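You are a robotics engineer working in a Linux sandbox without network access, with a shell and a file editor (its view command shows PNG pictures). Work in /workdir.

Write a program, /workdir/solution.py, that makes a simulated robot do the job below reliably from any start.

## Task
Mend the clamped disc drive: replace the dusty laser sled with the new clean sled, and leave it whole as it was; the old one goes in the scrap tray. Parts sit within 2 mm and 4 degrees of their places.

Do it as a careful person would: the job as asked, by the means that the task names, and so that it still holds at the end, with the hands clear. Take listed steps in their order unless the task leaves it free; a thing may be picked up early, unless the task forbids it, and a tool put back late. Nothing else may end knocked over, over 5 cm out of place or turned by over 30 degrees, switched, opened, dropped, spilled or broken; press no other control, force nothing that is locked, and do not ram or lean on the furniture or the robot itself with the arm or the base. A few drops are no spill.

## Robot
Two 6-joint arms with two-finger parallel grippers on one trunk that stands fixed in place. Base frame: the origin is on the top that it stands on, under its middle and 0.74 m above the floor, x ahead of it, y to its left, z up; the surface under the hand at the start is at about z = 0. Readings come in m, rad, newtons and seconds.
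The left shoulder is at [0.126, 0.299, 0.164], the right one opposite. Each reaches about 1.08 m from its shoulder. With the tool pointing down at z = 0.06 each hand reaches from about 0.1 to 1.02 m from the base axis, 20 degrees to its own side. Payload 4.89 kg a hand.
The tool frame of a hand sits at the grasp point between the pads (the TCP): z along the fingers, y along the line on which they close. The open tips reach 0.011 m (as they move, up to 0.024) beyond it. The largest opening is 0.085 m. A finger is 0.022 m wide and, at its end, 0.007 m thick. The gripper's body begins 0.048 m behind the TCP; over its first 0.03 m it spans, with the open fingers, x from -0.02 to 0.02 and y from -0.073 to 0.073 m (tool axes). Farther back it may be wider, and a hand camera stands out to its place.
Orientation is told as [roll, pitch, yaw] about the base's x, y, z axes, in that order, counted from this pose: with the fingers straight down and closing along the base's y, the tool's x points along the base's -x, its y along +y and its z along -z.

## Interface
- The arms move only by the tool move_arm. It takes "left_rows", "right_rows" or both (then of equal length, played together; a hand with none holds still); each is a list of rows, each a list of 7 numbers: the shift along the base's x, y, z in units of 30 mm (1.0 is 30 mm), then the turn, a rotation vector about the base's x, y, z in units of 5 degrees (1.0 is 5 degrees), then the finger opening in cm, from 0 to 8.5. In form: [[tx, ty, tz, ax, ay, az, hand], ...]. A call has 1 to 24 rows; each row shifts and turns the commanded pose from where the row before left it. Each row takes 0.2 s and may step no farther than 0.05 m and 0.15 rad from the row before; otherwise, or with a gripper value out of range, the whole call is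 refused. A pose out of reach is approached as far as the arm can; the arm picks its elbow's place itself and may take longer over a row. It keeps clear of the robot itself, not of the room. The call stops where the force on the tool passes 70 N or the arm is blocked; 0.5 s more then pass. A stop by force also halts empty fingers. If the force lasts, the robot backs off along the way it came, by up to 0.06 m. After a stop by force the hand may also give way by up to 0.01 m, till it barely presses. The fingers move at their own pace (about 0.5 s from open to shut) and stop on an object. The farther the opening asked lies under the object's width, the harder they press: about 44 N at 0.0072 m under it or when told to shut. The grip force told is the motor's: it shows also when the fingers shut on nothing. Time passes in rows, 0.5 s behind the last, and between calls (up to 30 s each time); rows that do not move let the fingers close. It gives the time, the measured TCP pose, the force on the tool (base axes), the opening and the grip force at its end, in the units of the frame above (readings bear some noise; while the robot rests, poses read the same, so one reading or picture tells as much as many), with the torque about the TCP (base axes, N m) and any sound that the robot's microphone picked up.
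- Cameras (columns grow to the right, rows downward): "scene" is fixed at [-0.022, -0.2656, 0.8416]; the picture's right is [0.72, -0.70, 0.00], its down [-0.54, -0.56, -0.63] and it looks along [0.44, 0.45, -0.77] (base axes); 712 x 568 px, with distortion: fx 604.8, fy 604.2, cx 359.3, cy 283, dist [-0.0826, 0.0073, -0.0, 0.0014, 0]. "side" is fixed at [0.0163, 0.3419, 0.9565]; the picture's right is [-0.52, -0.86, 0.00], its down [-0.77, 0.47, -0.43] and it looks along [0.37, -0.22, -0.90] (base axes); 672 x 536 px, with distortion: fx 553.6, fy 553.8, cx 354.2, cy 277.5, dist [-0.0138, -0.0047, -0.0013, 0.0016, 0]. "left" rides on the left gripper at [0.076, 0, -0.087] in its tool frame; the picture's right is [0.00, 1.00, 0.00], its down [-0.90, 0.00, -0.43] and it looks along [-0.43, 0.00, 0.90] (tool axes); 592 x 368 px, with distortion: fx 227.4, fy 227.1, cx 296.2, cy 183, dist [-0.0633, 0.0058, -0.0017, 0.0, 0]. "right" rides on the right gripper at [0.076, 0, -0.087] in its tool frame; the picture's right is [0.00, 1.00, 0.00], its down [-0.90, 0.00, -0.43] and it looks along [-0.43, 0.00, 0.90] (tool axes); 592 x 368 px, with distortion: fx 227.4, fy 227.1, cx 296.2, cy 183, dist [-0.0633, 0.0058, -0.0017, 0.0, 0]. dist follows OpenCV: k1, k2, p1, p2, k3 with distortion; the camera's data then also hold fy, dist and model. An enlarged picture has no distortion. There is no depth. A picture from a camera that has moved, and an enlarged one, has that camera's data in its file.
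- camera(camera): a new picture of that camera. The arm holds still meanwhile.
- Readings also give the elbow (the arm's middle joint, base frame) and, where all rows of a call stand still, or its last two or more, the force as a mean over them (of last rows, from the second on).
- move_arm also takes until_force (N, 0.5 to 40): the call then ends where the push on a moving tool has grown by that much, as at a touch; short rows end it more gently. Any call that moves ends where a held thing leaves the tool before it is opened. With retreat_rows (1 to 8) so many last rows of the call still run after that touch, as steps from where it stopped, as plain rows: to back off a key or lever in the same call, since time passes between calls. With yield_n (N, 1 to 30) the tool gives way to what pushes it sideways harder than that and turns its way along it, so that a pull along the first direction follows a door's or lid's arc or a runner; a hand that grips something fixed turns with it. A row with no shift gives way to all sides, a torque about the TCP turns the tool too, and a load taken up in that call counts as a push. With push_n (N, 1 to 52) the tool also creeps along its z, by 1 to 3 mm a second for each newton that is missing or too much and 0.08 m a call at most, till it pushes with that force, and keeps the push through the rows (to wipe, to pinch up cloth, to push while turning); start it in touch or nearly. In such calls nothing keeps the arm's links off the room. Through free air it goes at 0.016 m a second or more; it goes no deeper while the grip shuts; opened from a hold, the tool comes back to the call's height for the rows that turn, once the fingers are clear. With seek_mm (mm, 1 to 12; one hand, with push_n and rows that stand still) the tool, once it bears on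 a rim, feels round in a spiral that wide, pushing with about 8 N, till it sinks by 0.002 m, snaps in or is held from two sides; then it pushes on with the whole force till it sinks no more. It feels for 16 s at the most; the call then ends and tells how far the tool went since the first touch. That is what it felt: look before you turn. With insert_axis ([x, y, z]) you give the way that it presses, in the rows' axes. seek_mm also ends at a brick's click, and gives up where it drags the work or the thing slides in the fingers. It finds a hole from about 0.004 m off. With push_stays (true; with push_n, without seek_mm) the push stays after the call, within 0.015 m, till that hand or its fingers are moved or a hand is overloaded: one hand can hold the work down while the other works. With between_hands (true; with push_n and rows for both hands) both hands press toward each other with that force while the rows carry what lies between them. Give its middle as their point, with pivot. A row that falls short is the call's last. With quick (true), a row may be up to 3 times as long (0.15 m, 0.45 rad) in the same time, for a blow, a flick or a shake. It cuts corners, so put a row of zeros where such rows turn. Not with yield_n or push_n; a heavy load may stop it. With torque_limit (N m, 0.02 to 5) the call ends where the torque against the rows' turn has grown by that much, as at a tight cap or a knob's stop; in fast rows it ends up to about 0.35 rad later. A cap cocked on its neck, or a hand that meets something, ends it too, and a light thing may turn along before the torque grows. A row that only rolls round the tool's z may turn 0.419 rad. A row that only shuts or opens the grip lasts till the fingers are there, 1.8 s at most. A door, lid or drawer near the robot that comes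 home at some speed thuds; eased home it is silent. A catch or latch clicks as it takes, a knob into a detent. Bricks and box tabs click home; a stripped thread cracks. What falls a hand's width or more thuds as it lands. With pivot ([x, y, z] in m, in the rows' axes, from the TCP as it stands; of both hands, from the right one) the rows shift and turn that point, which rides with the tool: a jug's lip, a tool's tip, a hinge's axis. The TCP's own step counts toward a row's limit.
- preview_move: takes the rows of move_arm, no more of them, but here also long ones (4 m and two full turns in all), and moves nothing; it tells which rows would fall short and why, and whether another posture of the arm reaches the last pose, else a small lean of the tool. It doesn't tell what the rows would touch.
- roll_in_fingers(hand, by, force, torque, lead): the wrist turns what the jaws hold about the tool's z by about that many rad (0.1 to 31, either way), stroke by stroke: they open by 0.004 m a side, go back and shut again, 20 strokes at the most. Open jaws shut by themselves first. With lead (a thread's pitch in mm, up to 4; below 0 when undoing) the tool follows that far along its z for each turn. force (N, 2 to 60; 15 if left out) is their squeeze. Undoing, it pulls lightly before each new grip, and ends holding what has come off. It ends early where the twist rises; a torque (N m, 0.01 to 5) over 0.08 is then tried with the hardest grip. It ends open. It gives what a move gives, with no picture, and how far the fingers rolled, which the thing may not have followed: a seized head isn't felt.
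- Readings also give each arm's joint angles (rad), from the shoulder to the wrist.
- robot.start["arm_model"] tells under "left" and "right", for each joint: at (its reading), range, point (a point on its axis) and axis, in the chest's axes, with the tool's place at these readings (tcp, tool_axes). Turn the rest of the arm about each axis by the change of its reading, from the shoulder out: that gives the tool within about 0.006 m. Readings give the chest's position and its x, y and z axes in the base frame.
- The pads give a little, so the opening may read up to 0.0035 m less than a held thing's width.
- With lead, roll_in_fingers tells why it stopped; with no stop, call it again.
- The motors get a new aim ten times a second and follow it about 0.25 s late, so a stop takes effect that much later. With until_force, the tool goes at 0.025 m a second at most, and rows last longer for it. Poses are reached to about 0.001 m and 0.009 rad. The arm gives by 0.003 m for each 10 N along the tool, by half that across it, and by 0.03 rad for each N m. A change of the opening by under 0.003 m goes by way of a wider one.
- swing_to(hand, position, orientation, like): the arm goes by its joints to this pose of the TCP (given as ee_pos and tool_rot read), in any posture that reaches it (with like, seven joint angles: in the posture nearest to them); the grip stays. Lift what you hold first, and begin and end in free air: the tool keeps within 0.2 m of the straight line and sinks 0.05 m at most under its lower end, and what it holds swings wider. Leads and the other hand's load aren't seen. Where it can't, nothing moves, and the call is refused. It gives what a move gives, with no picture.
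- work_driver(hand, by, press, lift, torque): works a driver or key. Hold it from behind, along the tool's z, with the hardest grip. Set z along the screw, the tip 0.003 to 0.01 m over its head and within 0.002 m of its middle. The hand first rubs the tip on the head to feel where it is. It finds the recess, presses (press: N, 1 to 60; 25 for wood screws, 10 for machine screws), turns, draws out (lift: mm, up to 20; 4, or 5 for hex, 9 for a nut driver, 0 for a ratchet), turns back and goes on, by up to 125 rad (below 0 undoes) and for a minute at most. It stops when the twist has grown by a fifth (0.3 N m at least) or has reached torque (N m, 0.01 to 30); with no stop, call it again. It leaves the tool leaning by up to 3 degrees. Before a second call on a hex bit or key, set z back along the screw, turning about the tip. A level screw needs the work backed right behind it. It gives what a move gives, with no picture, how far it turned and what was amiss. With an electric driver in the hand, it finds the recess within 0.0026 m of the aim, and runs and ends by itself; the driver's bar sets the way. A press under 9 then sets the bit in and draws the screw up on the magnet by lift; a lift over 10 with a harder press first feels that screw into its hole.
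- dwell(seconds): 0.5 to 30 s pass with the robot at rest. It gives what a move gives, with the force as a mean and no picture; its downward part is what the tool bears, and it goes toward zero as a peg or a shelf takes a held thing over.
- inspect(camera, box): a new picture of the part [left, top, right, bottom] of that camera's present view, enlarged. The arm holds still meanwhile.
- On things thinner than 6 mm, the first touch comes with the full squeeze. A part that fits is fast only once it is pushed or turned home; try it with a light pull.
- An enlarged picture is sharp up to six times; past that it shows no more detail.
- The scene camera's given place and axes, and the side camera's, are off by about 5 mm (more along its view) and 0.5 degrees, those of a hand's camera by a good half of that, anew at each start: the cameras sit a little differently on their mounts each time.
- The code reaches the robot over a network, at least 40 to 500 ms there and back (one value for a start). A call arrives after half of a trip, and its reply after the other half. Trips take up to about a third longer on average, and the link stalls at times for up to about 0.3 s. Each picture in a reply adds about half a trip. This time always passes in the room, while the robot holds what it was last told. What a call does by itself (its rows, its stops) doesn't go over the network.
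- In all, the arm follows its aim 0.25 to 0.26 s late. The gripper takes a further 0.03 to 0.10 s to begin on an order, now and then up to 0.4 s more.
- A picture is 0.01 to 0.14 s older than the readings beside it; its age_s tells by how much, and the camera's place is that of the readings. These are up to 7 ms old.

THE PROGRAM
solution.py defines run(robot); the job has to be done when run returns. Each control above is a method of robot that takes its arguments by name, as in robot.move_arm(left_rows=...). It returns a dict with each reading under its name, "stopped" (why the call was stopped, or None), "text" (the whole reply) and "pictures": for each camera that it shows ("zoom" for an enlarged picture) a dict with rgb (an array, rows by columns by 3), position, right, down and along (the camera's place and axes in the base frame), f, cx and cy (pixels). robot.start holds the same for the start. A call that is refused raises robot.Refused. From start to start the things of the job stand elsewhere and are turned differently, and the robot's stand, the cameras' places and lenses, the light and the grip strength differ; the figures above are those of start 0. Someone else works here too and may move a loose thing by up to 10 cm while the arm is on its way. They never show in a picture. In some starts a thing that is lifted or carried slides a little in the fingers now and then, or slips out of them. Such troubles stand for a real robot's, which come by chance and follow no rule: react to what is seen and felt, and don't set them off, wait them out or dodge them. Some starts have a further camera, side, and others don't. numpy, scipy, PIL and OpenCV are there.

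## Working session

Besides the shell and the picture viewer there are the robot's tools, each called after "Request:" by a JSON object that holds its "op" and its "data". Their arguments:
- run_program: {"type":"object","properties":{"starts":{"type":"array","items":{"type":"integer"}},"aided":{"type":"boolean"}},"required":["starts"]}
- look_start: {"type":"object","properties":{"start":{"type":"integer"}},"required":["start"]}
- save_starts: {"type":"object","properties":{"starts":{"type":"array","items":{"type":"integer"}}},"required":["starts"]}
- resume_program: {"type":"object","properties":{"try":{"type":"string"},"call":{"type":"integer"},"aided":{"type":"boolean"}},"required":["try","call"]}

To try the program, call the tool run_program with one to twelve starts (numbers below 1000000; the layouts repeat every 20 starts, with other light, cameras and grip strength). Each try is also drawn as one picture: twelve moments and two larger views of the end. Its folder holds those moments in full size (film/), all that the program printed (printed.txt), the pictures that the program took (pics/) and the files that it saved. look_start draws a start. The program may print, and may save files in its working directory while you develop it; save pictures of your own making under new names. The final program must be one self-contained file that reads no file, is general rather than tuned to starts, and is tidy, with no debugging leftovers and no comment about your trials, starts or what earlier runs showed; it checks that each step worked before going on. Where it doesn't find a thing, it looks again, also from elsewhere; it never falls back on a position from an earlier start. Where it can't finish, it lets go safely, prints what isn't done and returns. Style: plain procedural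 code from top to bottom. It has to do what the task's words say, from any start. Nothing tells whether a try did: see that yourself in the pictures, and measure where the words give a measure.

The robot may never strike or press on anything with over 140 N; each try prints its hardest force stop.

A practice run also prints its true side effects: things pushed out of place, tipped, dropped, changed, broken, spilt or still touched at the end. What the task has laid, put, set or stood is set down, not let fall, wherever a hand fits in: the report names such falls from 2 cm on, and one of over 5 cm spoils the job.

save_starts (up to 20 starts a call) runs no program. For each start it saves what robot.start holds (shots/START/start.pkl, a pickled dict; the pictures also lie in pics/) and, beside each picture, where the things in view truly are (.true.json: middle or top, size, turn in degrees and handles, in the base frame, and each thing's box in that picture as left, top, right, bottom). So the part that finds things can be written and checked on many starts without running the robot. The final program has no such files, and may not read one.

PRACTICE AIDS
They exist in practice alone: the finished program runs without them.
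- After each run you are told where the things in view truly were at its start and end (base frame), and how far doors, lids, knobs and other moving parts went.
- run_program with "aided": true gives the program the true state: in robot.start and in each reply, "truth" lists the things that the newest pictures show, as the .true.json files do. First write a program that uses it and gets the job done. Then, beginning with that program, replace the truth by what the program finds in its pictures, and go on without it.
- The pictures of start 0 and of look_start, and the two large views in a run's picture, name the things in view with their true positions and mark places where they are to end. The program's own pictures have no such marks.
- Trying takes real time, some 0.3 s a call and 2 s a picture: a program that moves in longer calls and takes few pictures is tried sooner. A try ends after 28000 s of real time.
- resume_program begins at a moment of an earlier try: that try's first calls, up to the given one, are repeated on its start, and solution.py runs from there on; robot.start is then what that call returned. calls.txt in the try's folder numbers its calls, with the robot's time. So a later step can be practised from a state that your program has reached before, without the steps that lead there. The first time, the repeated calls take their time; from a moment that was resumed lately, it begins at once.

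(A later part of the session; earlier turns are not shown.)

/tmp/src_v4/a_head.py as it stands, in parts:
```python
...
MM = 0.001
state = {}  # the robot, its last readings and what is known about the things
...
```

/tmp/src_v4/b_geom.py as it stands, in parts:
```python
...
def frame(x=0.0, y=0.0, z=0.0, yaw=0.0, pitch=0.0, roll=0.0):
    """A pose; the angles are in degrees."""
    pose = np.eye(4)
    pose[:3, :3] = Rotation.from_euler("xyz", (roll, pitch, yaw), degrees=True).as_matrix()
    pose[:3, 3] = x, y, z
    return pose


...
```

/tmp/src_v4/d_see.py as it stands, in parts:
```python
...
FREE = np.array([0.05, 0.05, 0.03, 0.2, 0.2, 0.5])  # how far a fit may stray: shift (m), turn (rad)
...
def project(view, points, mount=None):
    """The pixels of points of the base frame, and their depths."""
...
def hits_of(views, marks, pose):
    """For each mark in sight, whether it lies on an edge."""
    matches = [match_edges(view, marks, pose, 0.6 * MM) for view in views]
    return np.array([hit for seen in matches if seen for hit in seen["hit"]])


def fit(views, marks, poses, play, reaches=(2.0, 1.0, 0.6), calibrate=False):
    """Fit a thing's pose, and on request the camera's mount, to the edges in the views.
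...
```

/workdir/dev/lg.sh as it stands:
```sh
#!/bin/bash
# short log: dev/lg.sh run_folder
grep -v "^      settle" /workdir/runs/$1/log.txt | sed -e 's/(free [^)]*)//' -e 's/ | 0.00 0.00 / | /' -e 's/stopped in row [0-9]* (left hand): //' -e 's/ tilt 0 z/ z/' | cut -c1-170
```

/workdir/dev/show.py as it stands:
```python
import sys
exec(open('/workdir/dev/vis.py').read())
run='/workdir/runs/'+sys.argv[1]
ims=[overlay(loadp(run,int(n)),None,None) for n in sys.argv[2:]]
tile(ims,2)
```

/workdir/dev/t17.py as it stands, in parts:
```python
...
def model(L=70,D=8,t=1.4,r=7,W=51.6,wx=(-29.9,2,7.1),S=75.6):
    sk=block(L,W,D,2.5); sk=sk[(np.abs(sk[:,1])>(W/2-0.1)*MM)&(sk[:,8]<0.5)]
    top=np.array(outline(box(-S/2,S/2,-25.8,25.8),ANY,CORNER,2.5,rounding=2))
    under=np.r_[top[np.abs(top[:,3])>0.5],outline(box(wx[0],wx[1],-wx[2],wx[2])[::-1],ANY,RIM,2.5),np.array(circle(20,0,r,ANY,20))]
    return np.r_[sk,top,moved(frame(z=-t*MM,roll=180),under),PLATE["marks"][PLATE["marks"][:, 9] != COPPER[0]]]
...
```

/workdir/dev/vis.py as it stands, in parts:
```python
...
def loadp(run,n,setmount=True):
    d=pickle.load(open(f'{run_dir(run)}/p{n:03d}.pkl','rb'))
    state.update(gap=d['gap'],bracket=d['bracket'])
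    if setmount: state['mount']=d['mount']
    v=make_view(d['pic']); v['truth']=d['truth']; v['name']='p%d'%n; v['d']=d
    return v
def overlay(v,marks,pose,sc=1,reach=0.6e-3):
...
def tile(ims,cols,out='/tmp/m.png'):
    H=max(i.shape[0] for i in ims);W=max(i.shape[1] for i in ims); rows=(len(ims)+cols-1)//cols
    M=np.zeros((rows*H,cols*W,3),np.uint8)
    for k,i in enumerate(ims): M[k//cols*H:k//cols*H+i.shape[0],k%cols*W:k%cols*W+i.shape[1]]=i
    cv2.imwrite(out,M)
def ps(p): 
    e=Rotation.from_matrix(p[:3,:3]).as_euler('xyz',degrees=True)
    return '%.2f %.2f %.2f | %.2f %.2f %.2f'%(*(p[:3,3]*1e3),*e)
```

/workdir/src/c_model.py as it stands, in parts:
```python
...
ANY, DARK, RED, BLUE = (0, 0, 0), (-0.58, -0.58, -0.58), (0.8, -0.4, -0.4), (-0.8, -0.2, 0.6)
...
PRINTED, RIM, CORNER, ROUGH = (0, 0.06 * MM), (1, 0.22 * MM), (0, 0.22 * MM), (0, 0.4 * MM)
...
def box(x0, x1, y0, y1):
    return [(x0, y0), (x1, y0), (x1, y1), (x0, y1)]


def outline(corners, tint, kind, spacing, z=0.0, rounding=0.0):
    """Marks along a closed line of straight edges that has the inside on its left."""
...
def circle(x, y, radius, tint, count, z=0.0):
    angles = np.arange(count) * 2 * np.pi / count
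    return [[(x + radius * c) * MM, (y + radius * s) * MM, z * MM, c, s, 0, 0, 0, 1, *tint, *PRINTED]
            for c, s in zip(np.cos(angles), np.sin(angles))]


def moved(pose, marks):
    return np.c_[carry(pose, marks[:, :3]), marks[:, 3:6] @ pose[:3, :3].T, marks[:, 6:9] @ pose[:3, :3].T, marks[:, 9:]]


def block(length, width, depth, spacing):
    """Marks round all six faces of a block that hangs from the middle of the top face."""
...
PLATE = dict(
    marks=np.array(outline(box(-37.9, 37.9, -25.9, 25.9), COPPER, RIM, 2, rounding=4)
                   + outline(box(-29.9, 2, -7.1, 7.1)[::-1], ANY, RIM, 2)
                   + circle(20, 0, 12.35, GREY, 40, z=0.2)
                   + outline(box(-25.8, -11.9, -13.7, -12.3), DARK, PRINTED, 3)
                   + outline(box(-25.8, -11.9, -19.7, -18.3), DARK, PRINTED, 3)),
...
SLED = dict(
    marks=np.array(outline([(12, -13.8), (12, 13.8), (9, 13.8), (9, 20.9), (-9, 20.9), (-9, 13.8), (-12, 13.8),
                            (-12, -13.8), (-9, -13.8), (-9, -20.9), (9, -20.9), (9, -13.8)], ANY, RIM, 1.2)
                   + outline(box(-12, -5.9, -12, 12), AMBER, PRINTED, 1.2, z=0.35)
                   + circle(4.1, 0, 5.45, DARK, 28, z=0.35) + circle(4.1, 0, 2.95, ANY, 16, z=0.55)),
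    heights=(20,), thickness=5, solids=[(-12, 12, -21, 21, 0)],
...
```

```bash
cd /workdir; dev/lg.sh 021_start6 | sed -n '34,260p' | cut -c1-170
```

```text
  picked p49 gap 0.0759 lacking 0.0 q 0.98
  in hand p50 change -0.50 0.93 -4.26 | 5.49 -0.22 -0.25 q 0.95 0.95 0.22 0.16   TRUE [0.466, 0.381] yaw 2.0 tilt 85 z [0.076, 0.129]
  in hand p51 change -0.03 -0.03 -0.17 | -0.26 0.25 -0.03 q 0.84 0.32 0.24 0.19   TRUE [0.465, 0.385] yaw 138.0 tilt 90 z [0.02, 0.072]
    #221 [0.466, 0.3987, 0.0449] F [-0.1, 0.6, -0.1] gap 0.0759 [] TOUCH
  set down True miss -0.37 -0.96 0.05 | -0.06 0.27 0.01
PUT deck plate True
  fallen deck plate p56 466.36 389.66 36.34 | -90.18 0.90 -0.71 T90   TRUE [0.466, 0.386] yaw 177.0 tilt 90 z [0.011, 0.063] 
      q J0.53 J0.67 J0.27 J0.52 J0.38 J0.37 J0.43 J0.33 J0.73 J0.57 J0.33 J0.40 J0.44 J0.34 J0.33 J0.31 J0.67 J0.53 J0.52
PLAN deck plate t 335.1 #238 pv 2 hand  1.65 -56.81 87.92 ->  0.00 33.00 89.74 84 to 465.70 384.82 10.32 | 180.00 0.00 -0.26
  picked p57 gap 0.0762 lacking 0.0 q 0.91
  in hand p58 change -0.38 -0.34 7.69 | -3.74 -1.44 -0.11 q 0.65 0.79 0.83 0.85   TRUE [0.464, 0.385] yaw 180.0 tilt 180 z [0.103, 0.112]
  in hand p59 change 0.13 0.14 -0.96 | -1.91 0.45 -0.11 q 0.80 0.81 0.81 0.69   TRUE [0.467, 0.384] yaw 180.0 tilt 176 z [0.025, 0.038]
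  set down True miss 0.30 -0.32 5.54 | 0.03 -0.16 -0.01
PUT deck plate True
  measure deck plate p60 FAILED  q 0.57 0.50   TRUE [0.466, 0.384] yaw 180.0 tilt 180 z [0.011, 0.019]
  sight deck plate p62 464.57 384.34 20.89 | 0.61 5.08 -0.21 q 0.62 0.49
  measure deck plate p63 FAILED  q 0.59 0.36   TRUE [0.466, 0.384] yaw 180.0 tilt 180 z [0.011, 0.019]
  sight deck plate p67 None q 0.49 0.49 0.39 0.35 0.49 0.46
  sight deck plate p69 466.60 382.33 20.32 | 9.03 8.98 2.71 q 0.61 0.49
  measure deck plate p70 FAILED  q 0.59 0.44   TRUE [0.466, 0.384] yaw 180.0 tilt 180 z [0.011, 0.019]
  fallen deck plate p75 466.55 384.91 8.76 | -179.28 -0.15 -0.14 T179   TRUE [0.466, 0.384] yaw 180.0 tilt 180 z [0.011, 0.019] 
      q J0.71 J0.72 J0.48 J0.48 J0.64 J0.47 J0.51 J0.47 J0.72 J0.71 J0.43 J0.56 J0.54 J0.41 J0.37 J0.60 J0.65 J0.42 J0.41
  fallen deck plate p80 466.55 383.18 9.57 | 172.75 -0.24 -0.54 T172   TRUE [0.466, 0.384] yaw 180.0 tilt 180 z [0.011, 0.019] 
      q J0.72 J0.79 J0.47 J0.74 J0.76 J0.70 J0.44 J0.46 J0.43 J0.47 J0.52 J0.42 J0.57 J0.69 J0.46 J0.38 J0.71 J0.44 J0.44
PLAN deck plate t 504.1 #324 pv 2 hand  -0.31 -37.75 89.65 ->  0.00 45.00 89.74 84 to 465.68 380.82 36.32 | 90.00 0.00 -0.26
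deck plate: it is no longer where it was
  fallen deck plate p86 466.43 384.25 10.99 | 177.11 -1.05 -0.01 T176   TRUE [0.466, 0.384] yaw 180.0 tilt 180 z [0.011, 0.019] 
      q 0.28 J0.72 J0.57 J0.47 J0.69 J0.49 J0.52 J0.81 J0.66 J0.52 J0.51 J0.44 J0.41 J0.65 J0.45 J0.31 J0.50 J0.65 J0.45 J0.48
PLAN deck plate t 554.4 #344 pv 2 hand  -1.21 -30.11 90.60 ->  0.00 57.00 89.74 84 to 465.68 380.82 36.32 | 90.00 0.00 -0.26
  picked p87 gap 0.0762 lacking -0.0 q 0.84
  in hand p88 change -1.30 6.47 -2.87 | 0.07 0.23 -1.78 q 0.92 0.89 0.88 0.66   TRUE [0.464, 0.387] yaw 202.0 tilt 92 z [0.081, 0.134]
  in hand p89 change 0.06 -0.14 0.01 | 0.07 -0.04 0.16 q 0.94 0.93 0.92 0.78   TRUE [0.469, 0.382] yaw 149.0 tilt 92 z [0.012, 0.066]
    #365 [0.4685, 0.3898, 0.0467] F [-0.5, -1.1, -0.8] gap 0.0762 [] TOUCH
  in hand p90 change 0.05 -0.41 0.19 | 0.13 0.09 -0.06 q 0.89 0.89 0.87 0.72   TRUE [0.466, 0.384] yaw 143.0 tilt 92 z [0.081, 0.134]
  in hand p91 change 0.05 0.19 -0.06 | -0.02 -0.13 -0.18 q 0.92 0.92 0.77 0.76   TRUE [0.468, 0.384] yaw 162.0 tilt 92 z [0.012, 0.064]
    #372 [0.468, 0.3921, 0.0464] F [-0.8, -0.1, 0.3] gap 0.0762 [] TOUCH
  in hand p92 change 0.05 -1.07 0.27 | 0.81 0.13 0.41 q 0.95 0.95 0.96 0.81   TRUE [0.467, 0.383] yaw 156.0 tilt 92 z [0.081, 0.135]
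  in hand p93 change 0.15 0.34 -0.12 | -0.08 -0.17 -0.33 q 0.90 0.91 0.69 0.69   TRUE [0.466, 0.382] yaw 156.0 tilt 92 z [0.013, 0.066]
    #379 [0.4667, 0.3905, 0.0462] F [0.2, -0.3, 0.1] gap 0.0762 [] TOUCH
  set down False miss 0.04 7.84 0.43 | -0.14 0.09 -0.30
deck plate: it doesn't go all the way down
  in hand p94 change -0.06 -0.41 0.17 | -0.00 0.06 0.30 q 0.99 0.99 0.60 0.67   TRUE [0.466, 0.392] yaw 179.0 tilt 178 z [0.099, 0.11]
  in hand p95 change 0.73 -2.32 0.80 | 0.38 1.45 3.64 q 0.81 0.96 0.61 0.62   TRUE [0.469, 0.39] yaw 180.0 tilt 178 z [0.015, 0.026]
    #390 [0.4671, 0.3794, 0.0232] F [-0.5, 0.0, -0.3] gap 0.0762 [] TOUCH
  set down True miss -0.06 0.77 -0.83 | -0.05 0.05 0.22
  fallen deck plate p100 466.97 388.06 8.32 | -178.55 -0.44 2.98 T178   TRUE [0.466, 0.388] yaw 183.0 tilt 180 z [0.011, 0.019] 
      q J0.75 J0.60 J0.56 J0.48 J0.64 J0.46 J0.56 J0.52 J0.36 J0.47 J0.45 J0.66 J0.54 J0.56 J0.66 J0.41 J0.62 J0.45 J0.43
PLAN deck plate t 684.7 #416 pv 2 hand  -0.52 31.54 92.70 ->  -0.00 -57.00 89.74 84 to 465.71 388.82 36.32 | -90.00 0.00 -0.26
  picked p101 gap 0.0762 lacking -0.0 q 0.77
  in hand p102 change 0.29 1.41 -3.57 | 9.41 1.02 0.26 q 0.64 0.81 0.53 0.50   TRUE [0.466, 0.383] yaw 175.0 tilt 92 z [0.081, 0.133]
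    #442 [0.4656, 0.3778, 0.0929] F [0.3, -1.1, 0.3] gap 0.0677 [] the held thing left the tool; the commanded pose is now the measu
deck plate: it slipped out of the fingers
  measure deck plate p103 FAILED  q    TRUE [0.455, 0.293] yaw 132.0 tilt 175 z [0.0, 0.017]
  sight deck plate p105 453.16 295.66 13.11 | -3.73 7.01 -48.07 q 0.65 0.57
  measure deck plate p106 FAILED  q 0.54 0.49   TRUE [0.455, 0.293] yaw 132.0 tilt 175 z [0.0, 0.017]
  sight deck plate p108 None q 0.55 0.49
  sight deck plate p110 454.81 292.93 12.62 | -3.34 10.59 -48.23 q 0.63 0.51
  measure deck plate p111 FAILED  q 0.53 0.47   TRUE [0.455, 0.293] yaw 132.0 tilt 175 z [0.0, 0.017]
  fallen deck plate p116 FAILED   TRUE [0.455, 0.293] yaw 132.0 tilt 175 z [0.0, 0.017] 
      q J0.23 J0.31 J0.30 J0.32 J0.33 J0.36 J0.30 J0.36 J0.39 J0.25 J0.25 J0.49 J0.29 J0.48 J0.26 J0.23 J0.48 J0.27 J0.28
  sight deck plate p117 None q 
  sight deck plate p118 None q 
  sight deck plate p119 None q 
  sight deck plate p120 None q 
  sight deck plate p121 None q 
  sight deck plate p122 None q 
  sight deck plate p123 None q 
  sight deck plate p124 None q 
  sight deck plate p125 None q 
  sight deck plate p126 None q 
  sight deck plate p127 None q 
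  sight deck plate p128 None q 
  sight deck plate p129 None q 
  sight deck plate p130 None q 
  sight deck plate p131 None q 
  fallen deck plate p136 FAILED   TRUE [0.455, 0.293] yaw 132.0 tilt 175 z [0.0, 0.017] 
      q J0.21 J0.12 J0.29 J0.14 J0.14 J0.21 J0.19 J0.20 J0.25 J0.32 J0.34 J0.28 J0.15 J0.27 J0.15 J0.24 J0.23 J0.17 J0.23
  fallen deck plate p141 454.85 292.68 1.80 | 171.80 2.92 -47.80 T171   TRUE [0.455, 0.293] yaw 132.0 tilt 175 z [0.0, 0.017] 
      q J0.72 J0.61 J0.65 J0.49 J0.67 J0.47 J0.49 J0.32 J0.50 J0.64 J0.36 J0.60 J0.48 J0.44 J0.41 J0.43 J0.59 J0.42 J0.36
PLAN deck plate t 998.0 #522 pv 2 hand  -8.20 -3.02 -46.95 ->  -0.00 -6.00 -0.26 59 to 465.70 384.82 10.32 | 180.00 0.00 -0.26
  picked p142 gap 0.0521 lacking 0.0 q 0.86
  in hand p143 change -2.26 0.19 -2.48 | 0.92 -2.75 -0.04 q 0.79 0.82 0.69 0.63   TRUE [0.466, 0.385] yaw 180.0 tilt 179 z [0.065, 0.075]
  in hand p144 change -0.31 -0.32 -0.45 | 0.84 -0.18 -0.69 q 0.85 0.85 0.67 0.61   TRUE [0.467, 0.384] yaw 180.0 tilt 179 z [0.02, 0.029]
    #552 [0.4723, 0.3849, 0.0341] F [1.7, -0.4, 4.2] gap 0.0521 [] 
    #553 [0.4728, 0.3851, 0.0339] F [-0.8, -1.7, 5.7] gap 0.0521 [] 
    #554 [0.4731, 0.3853, 0.0335] F [0.2, -0.2, 1.2] gap 0.0521 [] TOUCH
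  set down True miss -0.19 -0.07 -1.73 | 0.01 -0.22 -0.02
  fallen deck plate p149 467.38 385.15 8.95 | -179.70 -0.11 -0.73 T179   TRUE [0.467, 0.385] yaw 179.0 tilt 180 z [0.011, 0.019] 
      q J0.74 J0.68 J0.53 J0.47 J0.64 J0.50 J0.68 J0.50 J0.61 J0.50 J0.44 J0.57 J0.59 J0.43 J0.36 J0.41 J0.71 J0.47 J0.40
PLAN deck plate t 1085.8 #572 pv 2 hand  -0.13 32.70 89.20 ->  -0.00 -57.00 89.74 84 to 465.71 388.82 36.32 | -90.00 0.00 -0.26
    #591 [0.4667, 0.3912, 0.0182] F [0.5, 0.2, 0.4] gap 0.0852 [] TOUCH
  picked p150 gap 0.0761 lacking -0.0 q 0.76
  in hand p151 change 0.37 2.14 -4.59 | 11.97 0.48 0.17 q 0.68 0.89 0.54 0.54   TRUE [0.466, 0.382] yaw 222.0 tilt 90 z [0.08, 0.133]
  in hand p152 change -0.04 -0.05 1.17 | -2.89 0.27 0.10 q 0.81 0.82 0.55 0.34   TRUE [0.465, 0.387] yaw 179.0 tilt 102 z [0.021, 0.074]
    #606 [0.4664, 0.3811, 0.0481] F [0.3, 1.0, 3.7] gap 0.0761 [] 
    #607 [0.4661, 0.3812, 0.0482] F [-0.8, 0.0, 4.3] gap 0.0761 [] 
    #614 [0.4658, 0.3809, 0.0484] F [0.2, -0.9, 1.5] gap 0.0761 [] TOUCH
  set down True miss 0.01 -1.33 0.21 | 0.09 0.13 0.02
  fallen deck plate p157 465.46 416.59 8.95 | 169.79 0.29 3.35 T169   TRUE [0.465, 0.418] yaw 183.0 tilt 167 z [0.003, 0.024] 
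      q J0.69 J0.77 J0.51 J0.72 J0.58 J0.52 J0.54 J0.50 J0.49 J0.45 J0.48 J0.39 J0.49 J0.40 J0.48 J0.42 J0.68 J0.46 J0.43
PLAN deck plate t 1192.3 #632 pv 2 hand  0.35 -34.79 93.15 ->  0.00 45.00 89.74 84 to 465.68 380.82 36.32 | 90.00 0.00 -0.26
  picked p158 gap 0.0759 lacking 0.0 q 0.69
  in hand p159 LOST q 0.67 0.66 0.65 0.75   TRUE [0.465, 0.385] yaw -2.0 tilt 89 z [0.08, 0.132]
  in hand p160 LOST q 0.66 0.65 0.62 0.76   TRUE [0.464, 0.385] yaw 17.0 tilt 88 z [0.017, 0.07]
    #664 [0.4646, 0.3935, 0.0493] F [0.2, -0.2, 1.1] gap 0.0759 [] TOUCH
  in hand p161 LOST q 0.66 0.65 0.66 0.62   TRUE [0.465, 0.386] yaw 2.0 tilt 88 z [0.08, 0.132]
  in hand p162 LOST q 0.66 0.65 0.64 0.62   TRUE [0.465, 0.385] yaw 14.0 tilt 88 z [0.017, 0.069]
    #673 [0.4657, 0.3942, 0.0495] F [0.4, 0.6, 1.8] gap 0.0759 [] TOUCH
  in hand p163 LOST q 0.67 0.65 0.66 0.64   TRUE [0.466, 0.385] yaw 13.0 tilt 89 z [0.08, 0.132]
  in hand p164 LOST q 0.64 0.65 0.62 0.65   TRUE [0.467, 0.385] yaw 10.0 tilt 89 z [0.018, 0.07]
    #682 [0.4659, 0.3931, 0.049] F [0.8, 0.2, -0.2] gap 0.0759 [] TOUCH
  set down True miss 0.10 2.86 0.35 | -0.09 0.15 0.00
  fallen deck plate p169 466.45 380.20 36.50 | 90.12 -0.33 1.36 T90   TRUE [0.466, 0.385] yaw 185.0 tilt 90 z [0.011, 0.063] 
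      q J0.74 J0.48 J0.53 J0.34 J0.27 J0.29 J0.33 J0.35 J0.35 J0.34 J0.27 J0.34 J0.33 J0.29 J0.23 J0.26 J0.60 J0.55 J0.54
PLAN deck plate t 1310.2 #700 pv 2 hand  -0.60 -57.12 91.87 ->  0.00 33.00 89.74 84 to 465.70 384.82 18.32 | -0.26
  picked p170 gap 0.0761 lacking 0.0 q 0.92
  in hand p171 change 0.47 0.26 -1.55 | 0.22 0.30 0.02 q 0.94 0.94 0.94 0.94   TRUE [0.466, 0.385] yaw 0.0 tilt 1 z [0.096, 0.106]
  in hand p172 change 0.00 -0.02 0.03 | 0.08 0.05 0.04 q 1.00 1.00 1.00 1.00   TRUE [0.466, 0.385] yaw 0.0 tilt 1 z [0.019, 0.028]
    #729 [0.4645, 0.3935, 0.0245] F [0.2, 0.7, 1.1] gap 0.0761 [] TOUCH
  set down True miss -0.23 -0.01 0.26 | -0.10 0.02 0.03
  measure deck plate p174 465.51 384.82 18.84 | -0.29  q 1.00 1.00 J1.00 J1.00   TRUE [0.465, 0.385] yaw 0.0 z [0.011, 0.019]
  measure clean sled p176 300.52 -90.23 18.46 | -0.11  q 1.00 1.00 J1.00 J1.00   TRUE [0.3, -0.09] yaw 0.0 z [0.013, 0.019]
  measure clean sled p178 300.59 -90.13 17.61 | -0.21  q 1.00 1.00 J0.79 J0.79   TRUE [0.3, -0.09] yaw 0.0 z [0.013, 0.019]
PLAN clean sled t 1391.8 #748 pv 2 hand  0.00 -45.00 -0.21 ->  -0.00 45.00 89.90 54 to 299.87 -87.65 25.04 | -89.90 90.00 0.00
  picked p179 gap 0.0419 lacking -0.0 q 0.94
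  in hand p180 change -5.66 -0.47 2.23 | -0.68 -0.50 2.54 q 0.89 0.87 0.77 0.93   TRUE [0.3, -0.089] yaw 91.0 tilt 90 z [0.071, 0.095]
  in hand p181 LOST q 0.65 0.54 0.65 0.62 0.37   TRUE [0.299, -0.092] yaw 91.0 tilt 91 z [0.02, 0.046]
    #785 [0.2997, -0.0781, 0.0387] F [0.1, -0.3, 0.8] gap 0.0419 [] TOUCH
  in hand p182 change -0.62 1.04 0.14 | 1.08 -0.29 5.62 q 0.81 0.88 0.77 0.76   TRUE [0.3, -0.091] yaw 90.0 tilt 90 z [0.071, 0.097]
  in hand p183 change 0.36 0.18 0.04 | 0.18 -0.60 0.99 q 0.84 0.62 0.60 0.77   TRUE [0.302, -0.09] yaw 92.0 tilt 90 z [0.016, 0.046]
    #794 [0.2984, -0.0776, 0.0393] F [0.0, 0.1, 1.3] gap 0.0419 [] TOUCH
  in hand p184 change 0.59 0.94 -0.08 | 0.81 -0.22 4.19 q 0.80 0.74 0.77 0.77   TRUE [0.302, -0.093] yaw 92.0 tilt 91 z [0.069, 0.1]
  in hand p185 change 1.48 -1.00 -0.18 | -0.66 -0.71 -3.23 q 0.83 0.76 0.76 0.72   TRUE [0.302, -0.089] yaw 93.0 tilt 92 z [0.014, 0.047]
    #804 [0.299, -0.0764, 0.0395] F [-0.5, -0.1, 0.2] gap 0.0419 [] TOUCH
  set down False miss -3.12 -0.11 0.57 | 0.21 0.12 -0.12
clean sled: it doesn't go all the way down
  in hand p186 change -7.55 2.41 1.40 | 1.56 1.59 5.93 q 0.86 1.00 0.00 0.42   TRUE [0.303, -0.092] yaw -11.0 tilt 2 z [0.074, 0.082]
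  in hand p187 change -2.16 1.21 0.50 | 0.62 -0.60 2.80 q 0.79 0.48 0.00 0.23   TRUE [0.31, -0.093] yaw -16.0 tilt 2 z [0.019, 0.027]
    #814 [0.2983, -0.0921, 0.0306] F [1.3, -0.1, -0.3] gap 0.0419 [] TOUCH
  in hand p188 change 0.24 -3.24 -0.17 | -2.48 0.33 -13.12 q 0.93 0.00 0.41 0.38   TRUE [0.313, -0.097] yaw -19.0 tilt 4 z [0.073, 0.082]
  in hand p189 change -1.35 2.99 0.18 | 2.18 0.12 12.57 q 0.95 0.52 0.00 0.00   TRUE [0.313, -0.092] yaw -6.0 tilt 1 z [0.021, 0.028]
    #823 [0.2991, -0.0917, 0.0305] F [0.0, 0.5, 0.0] gap 0.0419 [] TOUCH
  in hand p190 change 0.85 -0.23 -0.13 | 0.02 -0.16 0.12 q 0.92 0.00 0.00 0.28   TRUE [0.314, -0.098] yaw -19.0 tilt 3 z [0.074, 0.083]
  in hand p191 change -0.76 1.98 0.05 | 1.22 0.33 6.35 q 0.90 0.58 0.55 0.55   TRUE [0.311, -0.096] yaw -19.0 tilt 3 z [0.017, 0.026]
    #836 [0.2989, -0.0935, 0.0319] F [1.4, 0.7, 5.1] gap 0.0419 [] 
    #837 [0.2983, -0.0935, 0.0313] F [-0.3, -0.3, -0.4] gap 0.0419 [] TOUCH
  set down False miss 0.02 -0.28 4.77 | -0.21 -0.29 0.28
    #838 [0.2983, -0.0935, 0.031] F [-0.6, 0.1, 0.6] gap 0.0419 [] TOUCH
PUT clean sled False
  measure clean sled p193 315.85 -106.52 12.28 | 0.68 32.38 -32.42  q 1.00 0.56 1.00 J0.96   TRUE [0.314, -0.105] yaw -33.0 tilt 33 z [0.002, 0.021]
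PUT clean sled there is no way to take hold of the clean sled
  fallen clean sled p198 315.26 -106.31 12.96 | 0.40 32.63 -32.37 T32   TRUE [0.314, -0.105] yaw -33.0 tilt 33 z [0.002, 0.021] 
      q J0.83 J0.39 J0.83 J0.37 J0.39 J0.44 J0.39 J0.44 J0.47 J0.48 J0.45 J0.46 J0.39 J0.36 J0.42 J0.35 J0.61 J0.64 J0.64
PUT clean sled there is no way to take hold of the clean sled
  measure clean sled p199 FAILED  q    TRUE [0.314, -0.105] yaw -33.0 tilt 33 z [0.002, 0.021]
  sight clean sled p201 None q 1.00
  sight clean sled p203 None q 0.45 0.56 0.49
  sight clean sled p205 None q 0.99
  fallen clean sled p210 FAILED   TRUE [0.314, -0.105] yaw -33.0 tilt 33 z [0.002, 0.021] 
      q J0.24 J0.19 J0.30 J0.28 J0.26 J0.21 J0.28 J0.29 J0.23 J0.20 J0.17 J0.23 J0.20 J0.20 J0.14 J0.21 J0.23 J0.22 J0.22
  sight clean sled p214 None q 1.00 0.59 0.45 0.43 0.52
  sight clean sled p216 315.61 -106.75 18.70 | 13.64 -26.42 -39.56 q 0.90
  measure clean sled p218 FAILED  q 0.78 0.73 J0.36   TRUE [0.314, -0.105] yaw -33.0 tilt 33 z [0.002, 0.021]
  sight clean sled p221 None q 0.98 0.55
  sight clean sled p223 None q 1.00
  sight clean sled p227 None q 1.00 0.50 0.55 0.47 0.37
  sight clean sled p230 315.79 -105.80 12.03 | 0.11 32.58 -32.80 q 1.00 1.00
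  fallen clean sled p235 315.38 -106.37 12.95 | 0.19 32.64 -32.56 T32   TRUE [0.314, -0.105] yaw -33.0 tilt 33 z [0.002, 0.021] 
      q J0.81 J0.81 J0.38 J0.35 J0.43 J0.39 J0.41 J0.48 J0.48 J0.35 J0.43 J0.49 J0.39 J0.41 J0.43 J0.41 J0.60 J0.63 J0.63
PLAN clean sled t 1734.9 #917 pv 2 hand  0.18 26.65 -32.59 ->  0.00 -6.00 -0.10 54 to 299.87 -90.15 18.04 | -0.10
  picked p236 gap 0.0421 lacking 0.0 q 1.00
  in hand p237 change -0.86 -0.39 -0.42 | -0.98 -0.63 -0.52 q 1.00 1.00 0.26 0.28   TRUE [0.298, -0.09] yaw -1.0 tilt 1 z [0.061, 0.068]
  in hand p238 change -0.03 0.03 0.09 | 0.00 -0.13 0.04 q 1.00 1.00 0.10 0.18   TRUE [0.298, -0.09] yaw 0.0 z [0.022, 0.028]
    #945 [0.299, -0.0902, 0.0376] F [0.0, 0.2, -0.1] gap 0.0421 [] TOUCH
  set down True miss -0.29 0.17 0.09 | -0.19 -0.03 0.09
  measure clean sled p240 299.62 -89.75 17.71 | -0.10  q 1.00 1.00 J1.00 J1.00   TRUE [0.299, -0.09] yaw 0.0 z [0.013, 0.019]
The drive is mended, and the dusty sled lies in the scrap tray.
```

```bash
cd /workdir; python3 dev/show.py 021_start1 76 77 78 79 83 85; grep -n "" runs/021_start1/calls.txt | sed -n 385,402p
```

```text
385:385 507.6 s move_arm
386:386 508.7 s move_arm
387:387 510.4 s move_arm
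388:388 511.4 s move_arm
389:389 512.5 s move_arm
390:390 513.6 s move_arm
391:391 515.4 s move_arm
392:392 516.4 s move_arm
393:393 518.1 s move_arm
394:394 519.8 s move_arm
395:395 525.3 s move_arm
396:396 526.3 s move_arm
397:397 526.5 s inspect
398:398 530.0 s move_arm
399:399 530.1 s inspect
400:400 532.3 s move_arm
401:401 534.2 s move_arm
402:402 535.2 s move_arm
```

View /tmp/m.png

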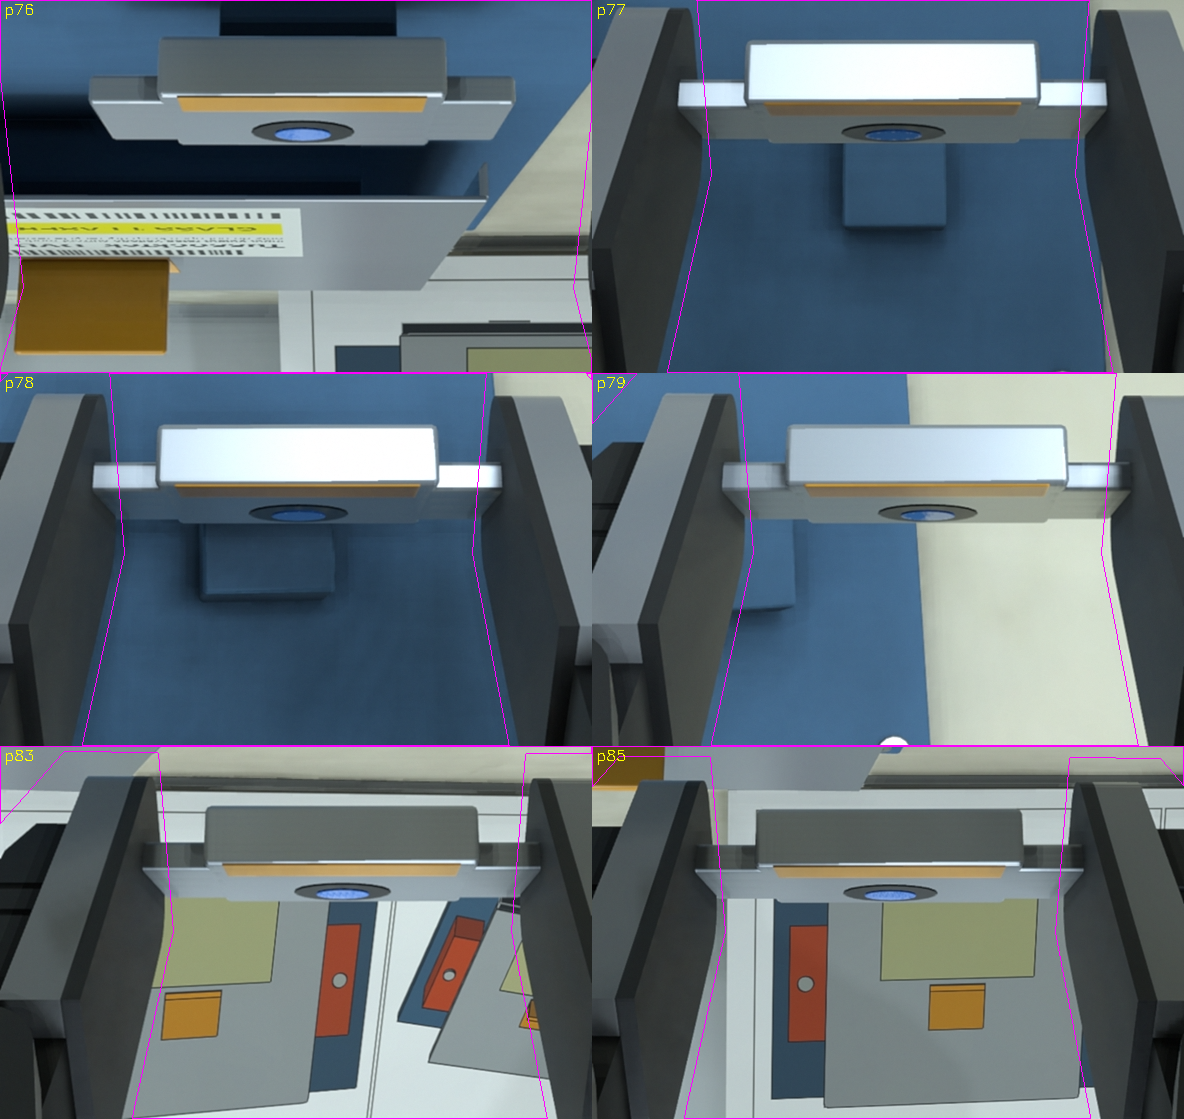

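```bash
cd /workdir; cat > dev/t19.py <<'E'
exec(open('/workdir/dev/vis.py').read())
vs=[loadp('/workdir/runs/021_start6',n) for n in range(71,76)]
p=frame(0.4665,0.3845,0.0102,0,0,180)
marks=PLATE['edges']
p,q=fit(vs,marks,[p]*5,FREE/50,(1.0,0.6)); print(ps(p),q)
ims=[]
for v in vs:
    im=overlay(v,marks,p,3); c=project(v,p[:3,3][None])[0][0]*3
    x,y=int(c[0]),int(c[1]); ims.append(im[max(0,y-260):y+260,max(0,x-300):x+300])
tile(ims,3)
E
python3 dev/t19.py
```

```text
466.52 384.35 10.55 | 177.10 -0.54 -0.15 0.7831215970961888
```

View /tmp/m.png

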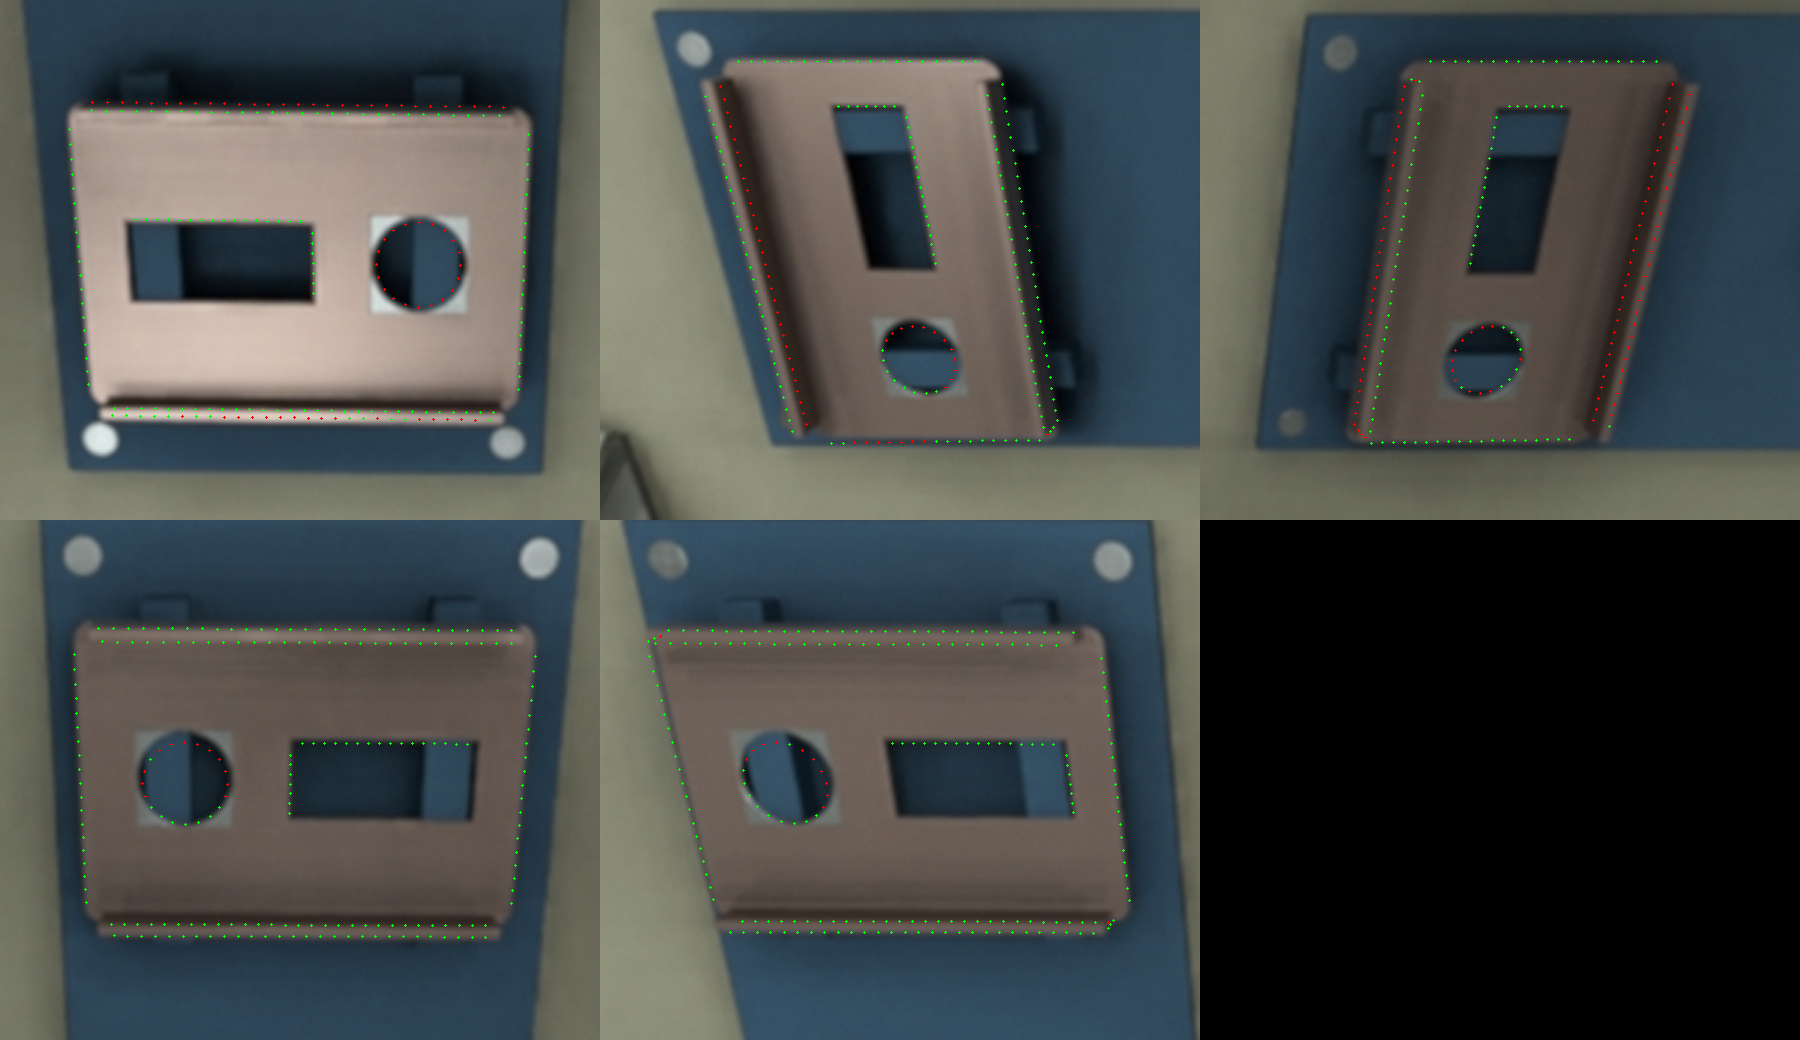

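```bash
cd /workdir; cat > dev/t19.py <<'E'
exec(open('/workdir/dev/vis.py').read())
def load(run,ns): 
    vs=[loadp('/workdir/runs/'+run,n) for n in ns]; return vs,state['mount']
def tune(model,P,sets,ranges):
    poses=[s[2] for s in sets]
    for it in range(3):
        for i,(vs,m,_) in enumerate(sets):
            state['mount']=m
            poses[i],q=fit(vs,model(**P),[poses[i]]*len(vs),FREE,(2.0,1.0,0.6)); print('  ',ps(poses[i]),'%.2f'%q)
        for k,vals in ranges.items():
            sc=np.zeros(len(vals))
            for (vs,m,_),p in zip(sets,poses):
                state['mount']=m; sc+=[hits_of(vs,model(**dict(P,**{k:v})),p).mean()/len(sets) for v in vals]
            P[k]=round(float(vals[np.argmax(np.convolve(sc,[1,2,1],'same'))]),2)
            if it==2: print(k,' '.join('%.1f:%.2f'%(v,s) for v,s in zip(vals,sc)))
        print(P)
    return poses
def plate(L=69.6,D=8.2,t=1.2,r=8,y=24.8,w=2):
    sk=block(L,w,D,2.5); sk=moved(frame(y=y*MM),sk[(sk[:,2]<-MM)&(sk[:,7]>-0.5)&(np.abs(sk[:,6])<0.5)])
    top=np.array(outline(box(-37.9, 37.9, -25.9, 25.9), ANY, CORNER, 2.5, rounding=2)+ outline(box(-29.9, 2, -7.1, 7.1)[::-1], ANY, RIM, 2) + circle(20, 0, r, ANY, 20))
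    return np.r_[top,moved(frame(z=-t*MM,roll=180),top[np.abs(top[:,1])<25*MM]),PLATE["marks"][PLATE["marks"][:, 9] < 0],sk,moved(frame(yaw=180),sk)]
if __name__=='__main__' and sys.argv[1]=='plate':
  sets=[(*load('021_start6',range(71,76)),frame(0.4665,0.3845,0.0102,0,0,180)),(*load('021_start6',range(145,150)),frame(0.4674,0.385,0.0102,-.7,0,180)),
      (*load('020_start1',range(52,57)),frame(0.46536,0.38907,0.0366,-1.2,0,-90)),(*load('021_start6',range(165,170)),frame(0.46645,0.3802,0.0365,1.4,0,90))]
  tune(plate,dict(L=69.6,D=8.2,t=1.2,r=8,y=24.8,w=2),sets,dict(L=np.arange(68,72,.4),D=np.arange(7,9.5,.2),t=np.arange(.6,2.2,.2),r=np.arange(7,9,.2),y=np.arange(23.6,26,.2),w=np.arange(1,3,.2)))
def sled(B=5,E=3,bl=23.8,bw=27.8,el=17.8,ew=41.8):
    BODY, EARS = block(bl, bw, B, 1.5), block(el, ew, E, 1.5)
    return np.r_[BODY[(np.abs(BODY[:, 0]) > 9 * MM) | (BODY[:, 2] < -MM)], EARS[np.abs(EARS[:, 1]) > 14 * MM],SLED["marks"][SLED["marks"][:, 2] > 0]]
if __name__=='__main__' and sys.argv[1]=='sled':
  sets=[(*load('021_start1',range(91,96)),frame(0.31836,-0.08916,0.01267,-.25,30,0)),(*load('021_start6',range(194,199)),frame(0.31526,-0.10631,0.01296,-32.37,32.6,0.4))]
  vs,m=load('021_start1',[76]); sets.append((vs,m,frame(0.2998,-0.09075,0.0173,-.3)))
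  poses=tune(sled,dict(B=5,E=3,bl=23.8,bw=27.8,el=17.8,ew=41.8),sets,dict(B=np.arange(4,7,.2),E=np.arange(1.4,4,.2),bl=np.arange(23,25,.2),bw=np.arange(27,29,.2),el=np.arange(17,19,.2),ew=np.arange(41,43,.2)))
E
python3 dev/t19.py plate 2>/dev/null | tail -12 & python3 dev/t19.py sled 2>/dev/null | tail -11; wait
```

```text
{'B': 5.4, 'E': 2.4, 'bl': 23.8, 'bw': 28.0, 'el': 18.2, 'ew': 42.2}
   318.37 -89.17 12.67 | -0.06 30.16 -0.28 0.91
   315.27 -106.29 12.97 | 0.52 32.65 -32.40 0.84
   299.54 -90.83 17.88 | 0.04 -0.47 -0.25 0.98
B 4.0:0.86 4.2:0.86 4.4:0.87 4.6:0.87 4.8:0.89 5.0:0.90 5.2:0.91 5.4:0.91 5.6:0.91 5.8:0.91 6.0:0.91 6.2:0.90 6.4:0.87 6.6:0.89 6.8:0.89
E 1.4:0.90 1.6:0.91 1.8:0.91 2.0:0.91 2.2:0.91 2.4:0.91 2.6:0.91 2.8:0.91 3.0:0.90 3.2:0.89 3.4:0.88 3.6:0.87 3.8:0.87
bl 23.0:0.91 23.2:0.91 23.4:0.91 23.6:0.91 23.8:0.91 24.0:0.91 24.2:0.91 24.4:0.91 24.6:0.91 24.8:0.90
bw 27.0:0.90 27.2:0.90 27.4:0.91 27.6:0.91 27.8:0.91 28.0:0.91 28.2:0.91 28.4:0.91 28.6:0.91 28.8:0.91
el 17.0:0.91 17.2:0.91 17.4:0.91 17.6:0.91 17.8:0.91 18.0:0.91 18.2:0.91 18.4:0.91 18.6:0.91 18.8:0.91
ew 41.0:0.90 41.2:0.90 41.4:0.90 41.6:0.90 41.8:0.91 42.0:0.91 42.2:0.91 42.4:0.91 42.6:0.91 42.8:0.91
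{'B': 5.4, 'E': 2.2, 'bl': 24.0, 'bw': 28.0, 'el': 18.2, 'ew': 42.2}
{'L': 70.0, 'D': 8.2, 't': 1.2, 'r': 8.0, 'y': 25.0, 'w': 2.0}
   466.55 384.01 9.46 | 179.75 0.23 -0.30 0.95
   467.38 384.38 9.72 | 179.84 -0.18 -0.75 0.92
   465.34 389.05 36.27 | -89.92 0.01 -1.04 0.81
   466.41 380.25 36.10 | 89.98 0.06 1.39 0.80
L 68.0:0.85 68.4:0.86 68.8:0.86 69.2:0.87 69.6:0.87 70.0:0.87 70.4:0.87 70.8:0.87 71.2:0.86 71.6:0.86
D 7.0:0.71 7.2:0.75 7.4:0.76 7.6:0.82 7.8:0.85 8.0:0.86 8.2:0.87 8.4:0.87 8.6:0.86 8.8:0.85 9.0:0.80 9.2:0.76 9.4:0.73
t 0.6:0.86 0.8:0.87 1.0:0.87 1.2:0.87 1.4:0.87 1.6:0.86 1.8:0.85 2.0:0.85
r 7.0:0.84 7.2:0.84 7.4:0.84 7.6:0.86 7.8:0.87 8.0:0.87 8.2:0.87 8.4:0.86 8.6:0.84 8.8:0.84
y 23.6:0.67 23.8:0.66 24.0:0.70 24.2:0.74 24.4:0.78 24.6:0.83 24.8:0.86 25.0:0.87 25.2:0.87 25.4:0.85 25.6:0.79 25.8:0.73
w 1.0:0.82 1.2:0.85 1.4:0.85 1.6:0.86 1.8:0.87 2.0:0.87 2.2:0.88 2.4:0.87 2.6:0.85 2.8:0.83
{'L': 70.0, 'D': 8.4, 't': 1.2, 'r': 8.0, 'y': 25.0, 'w': 2.2}
```

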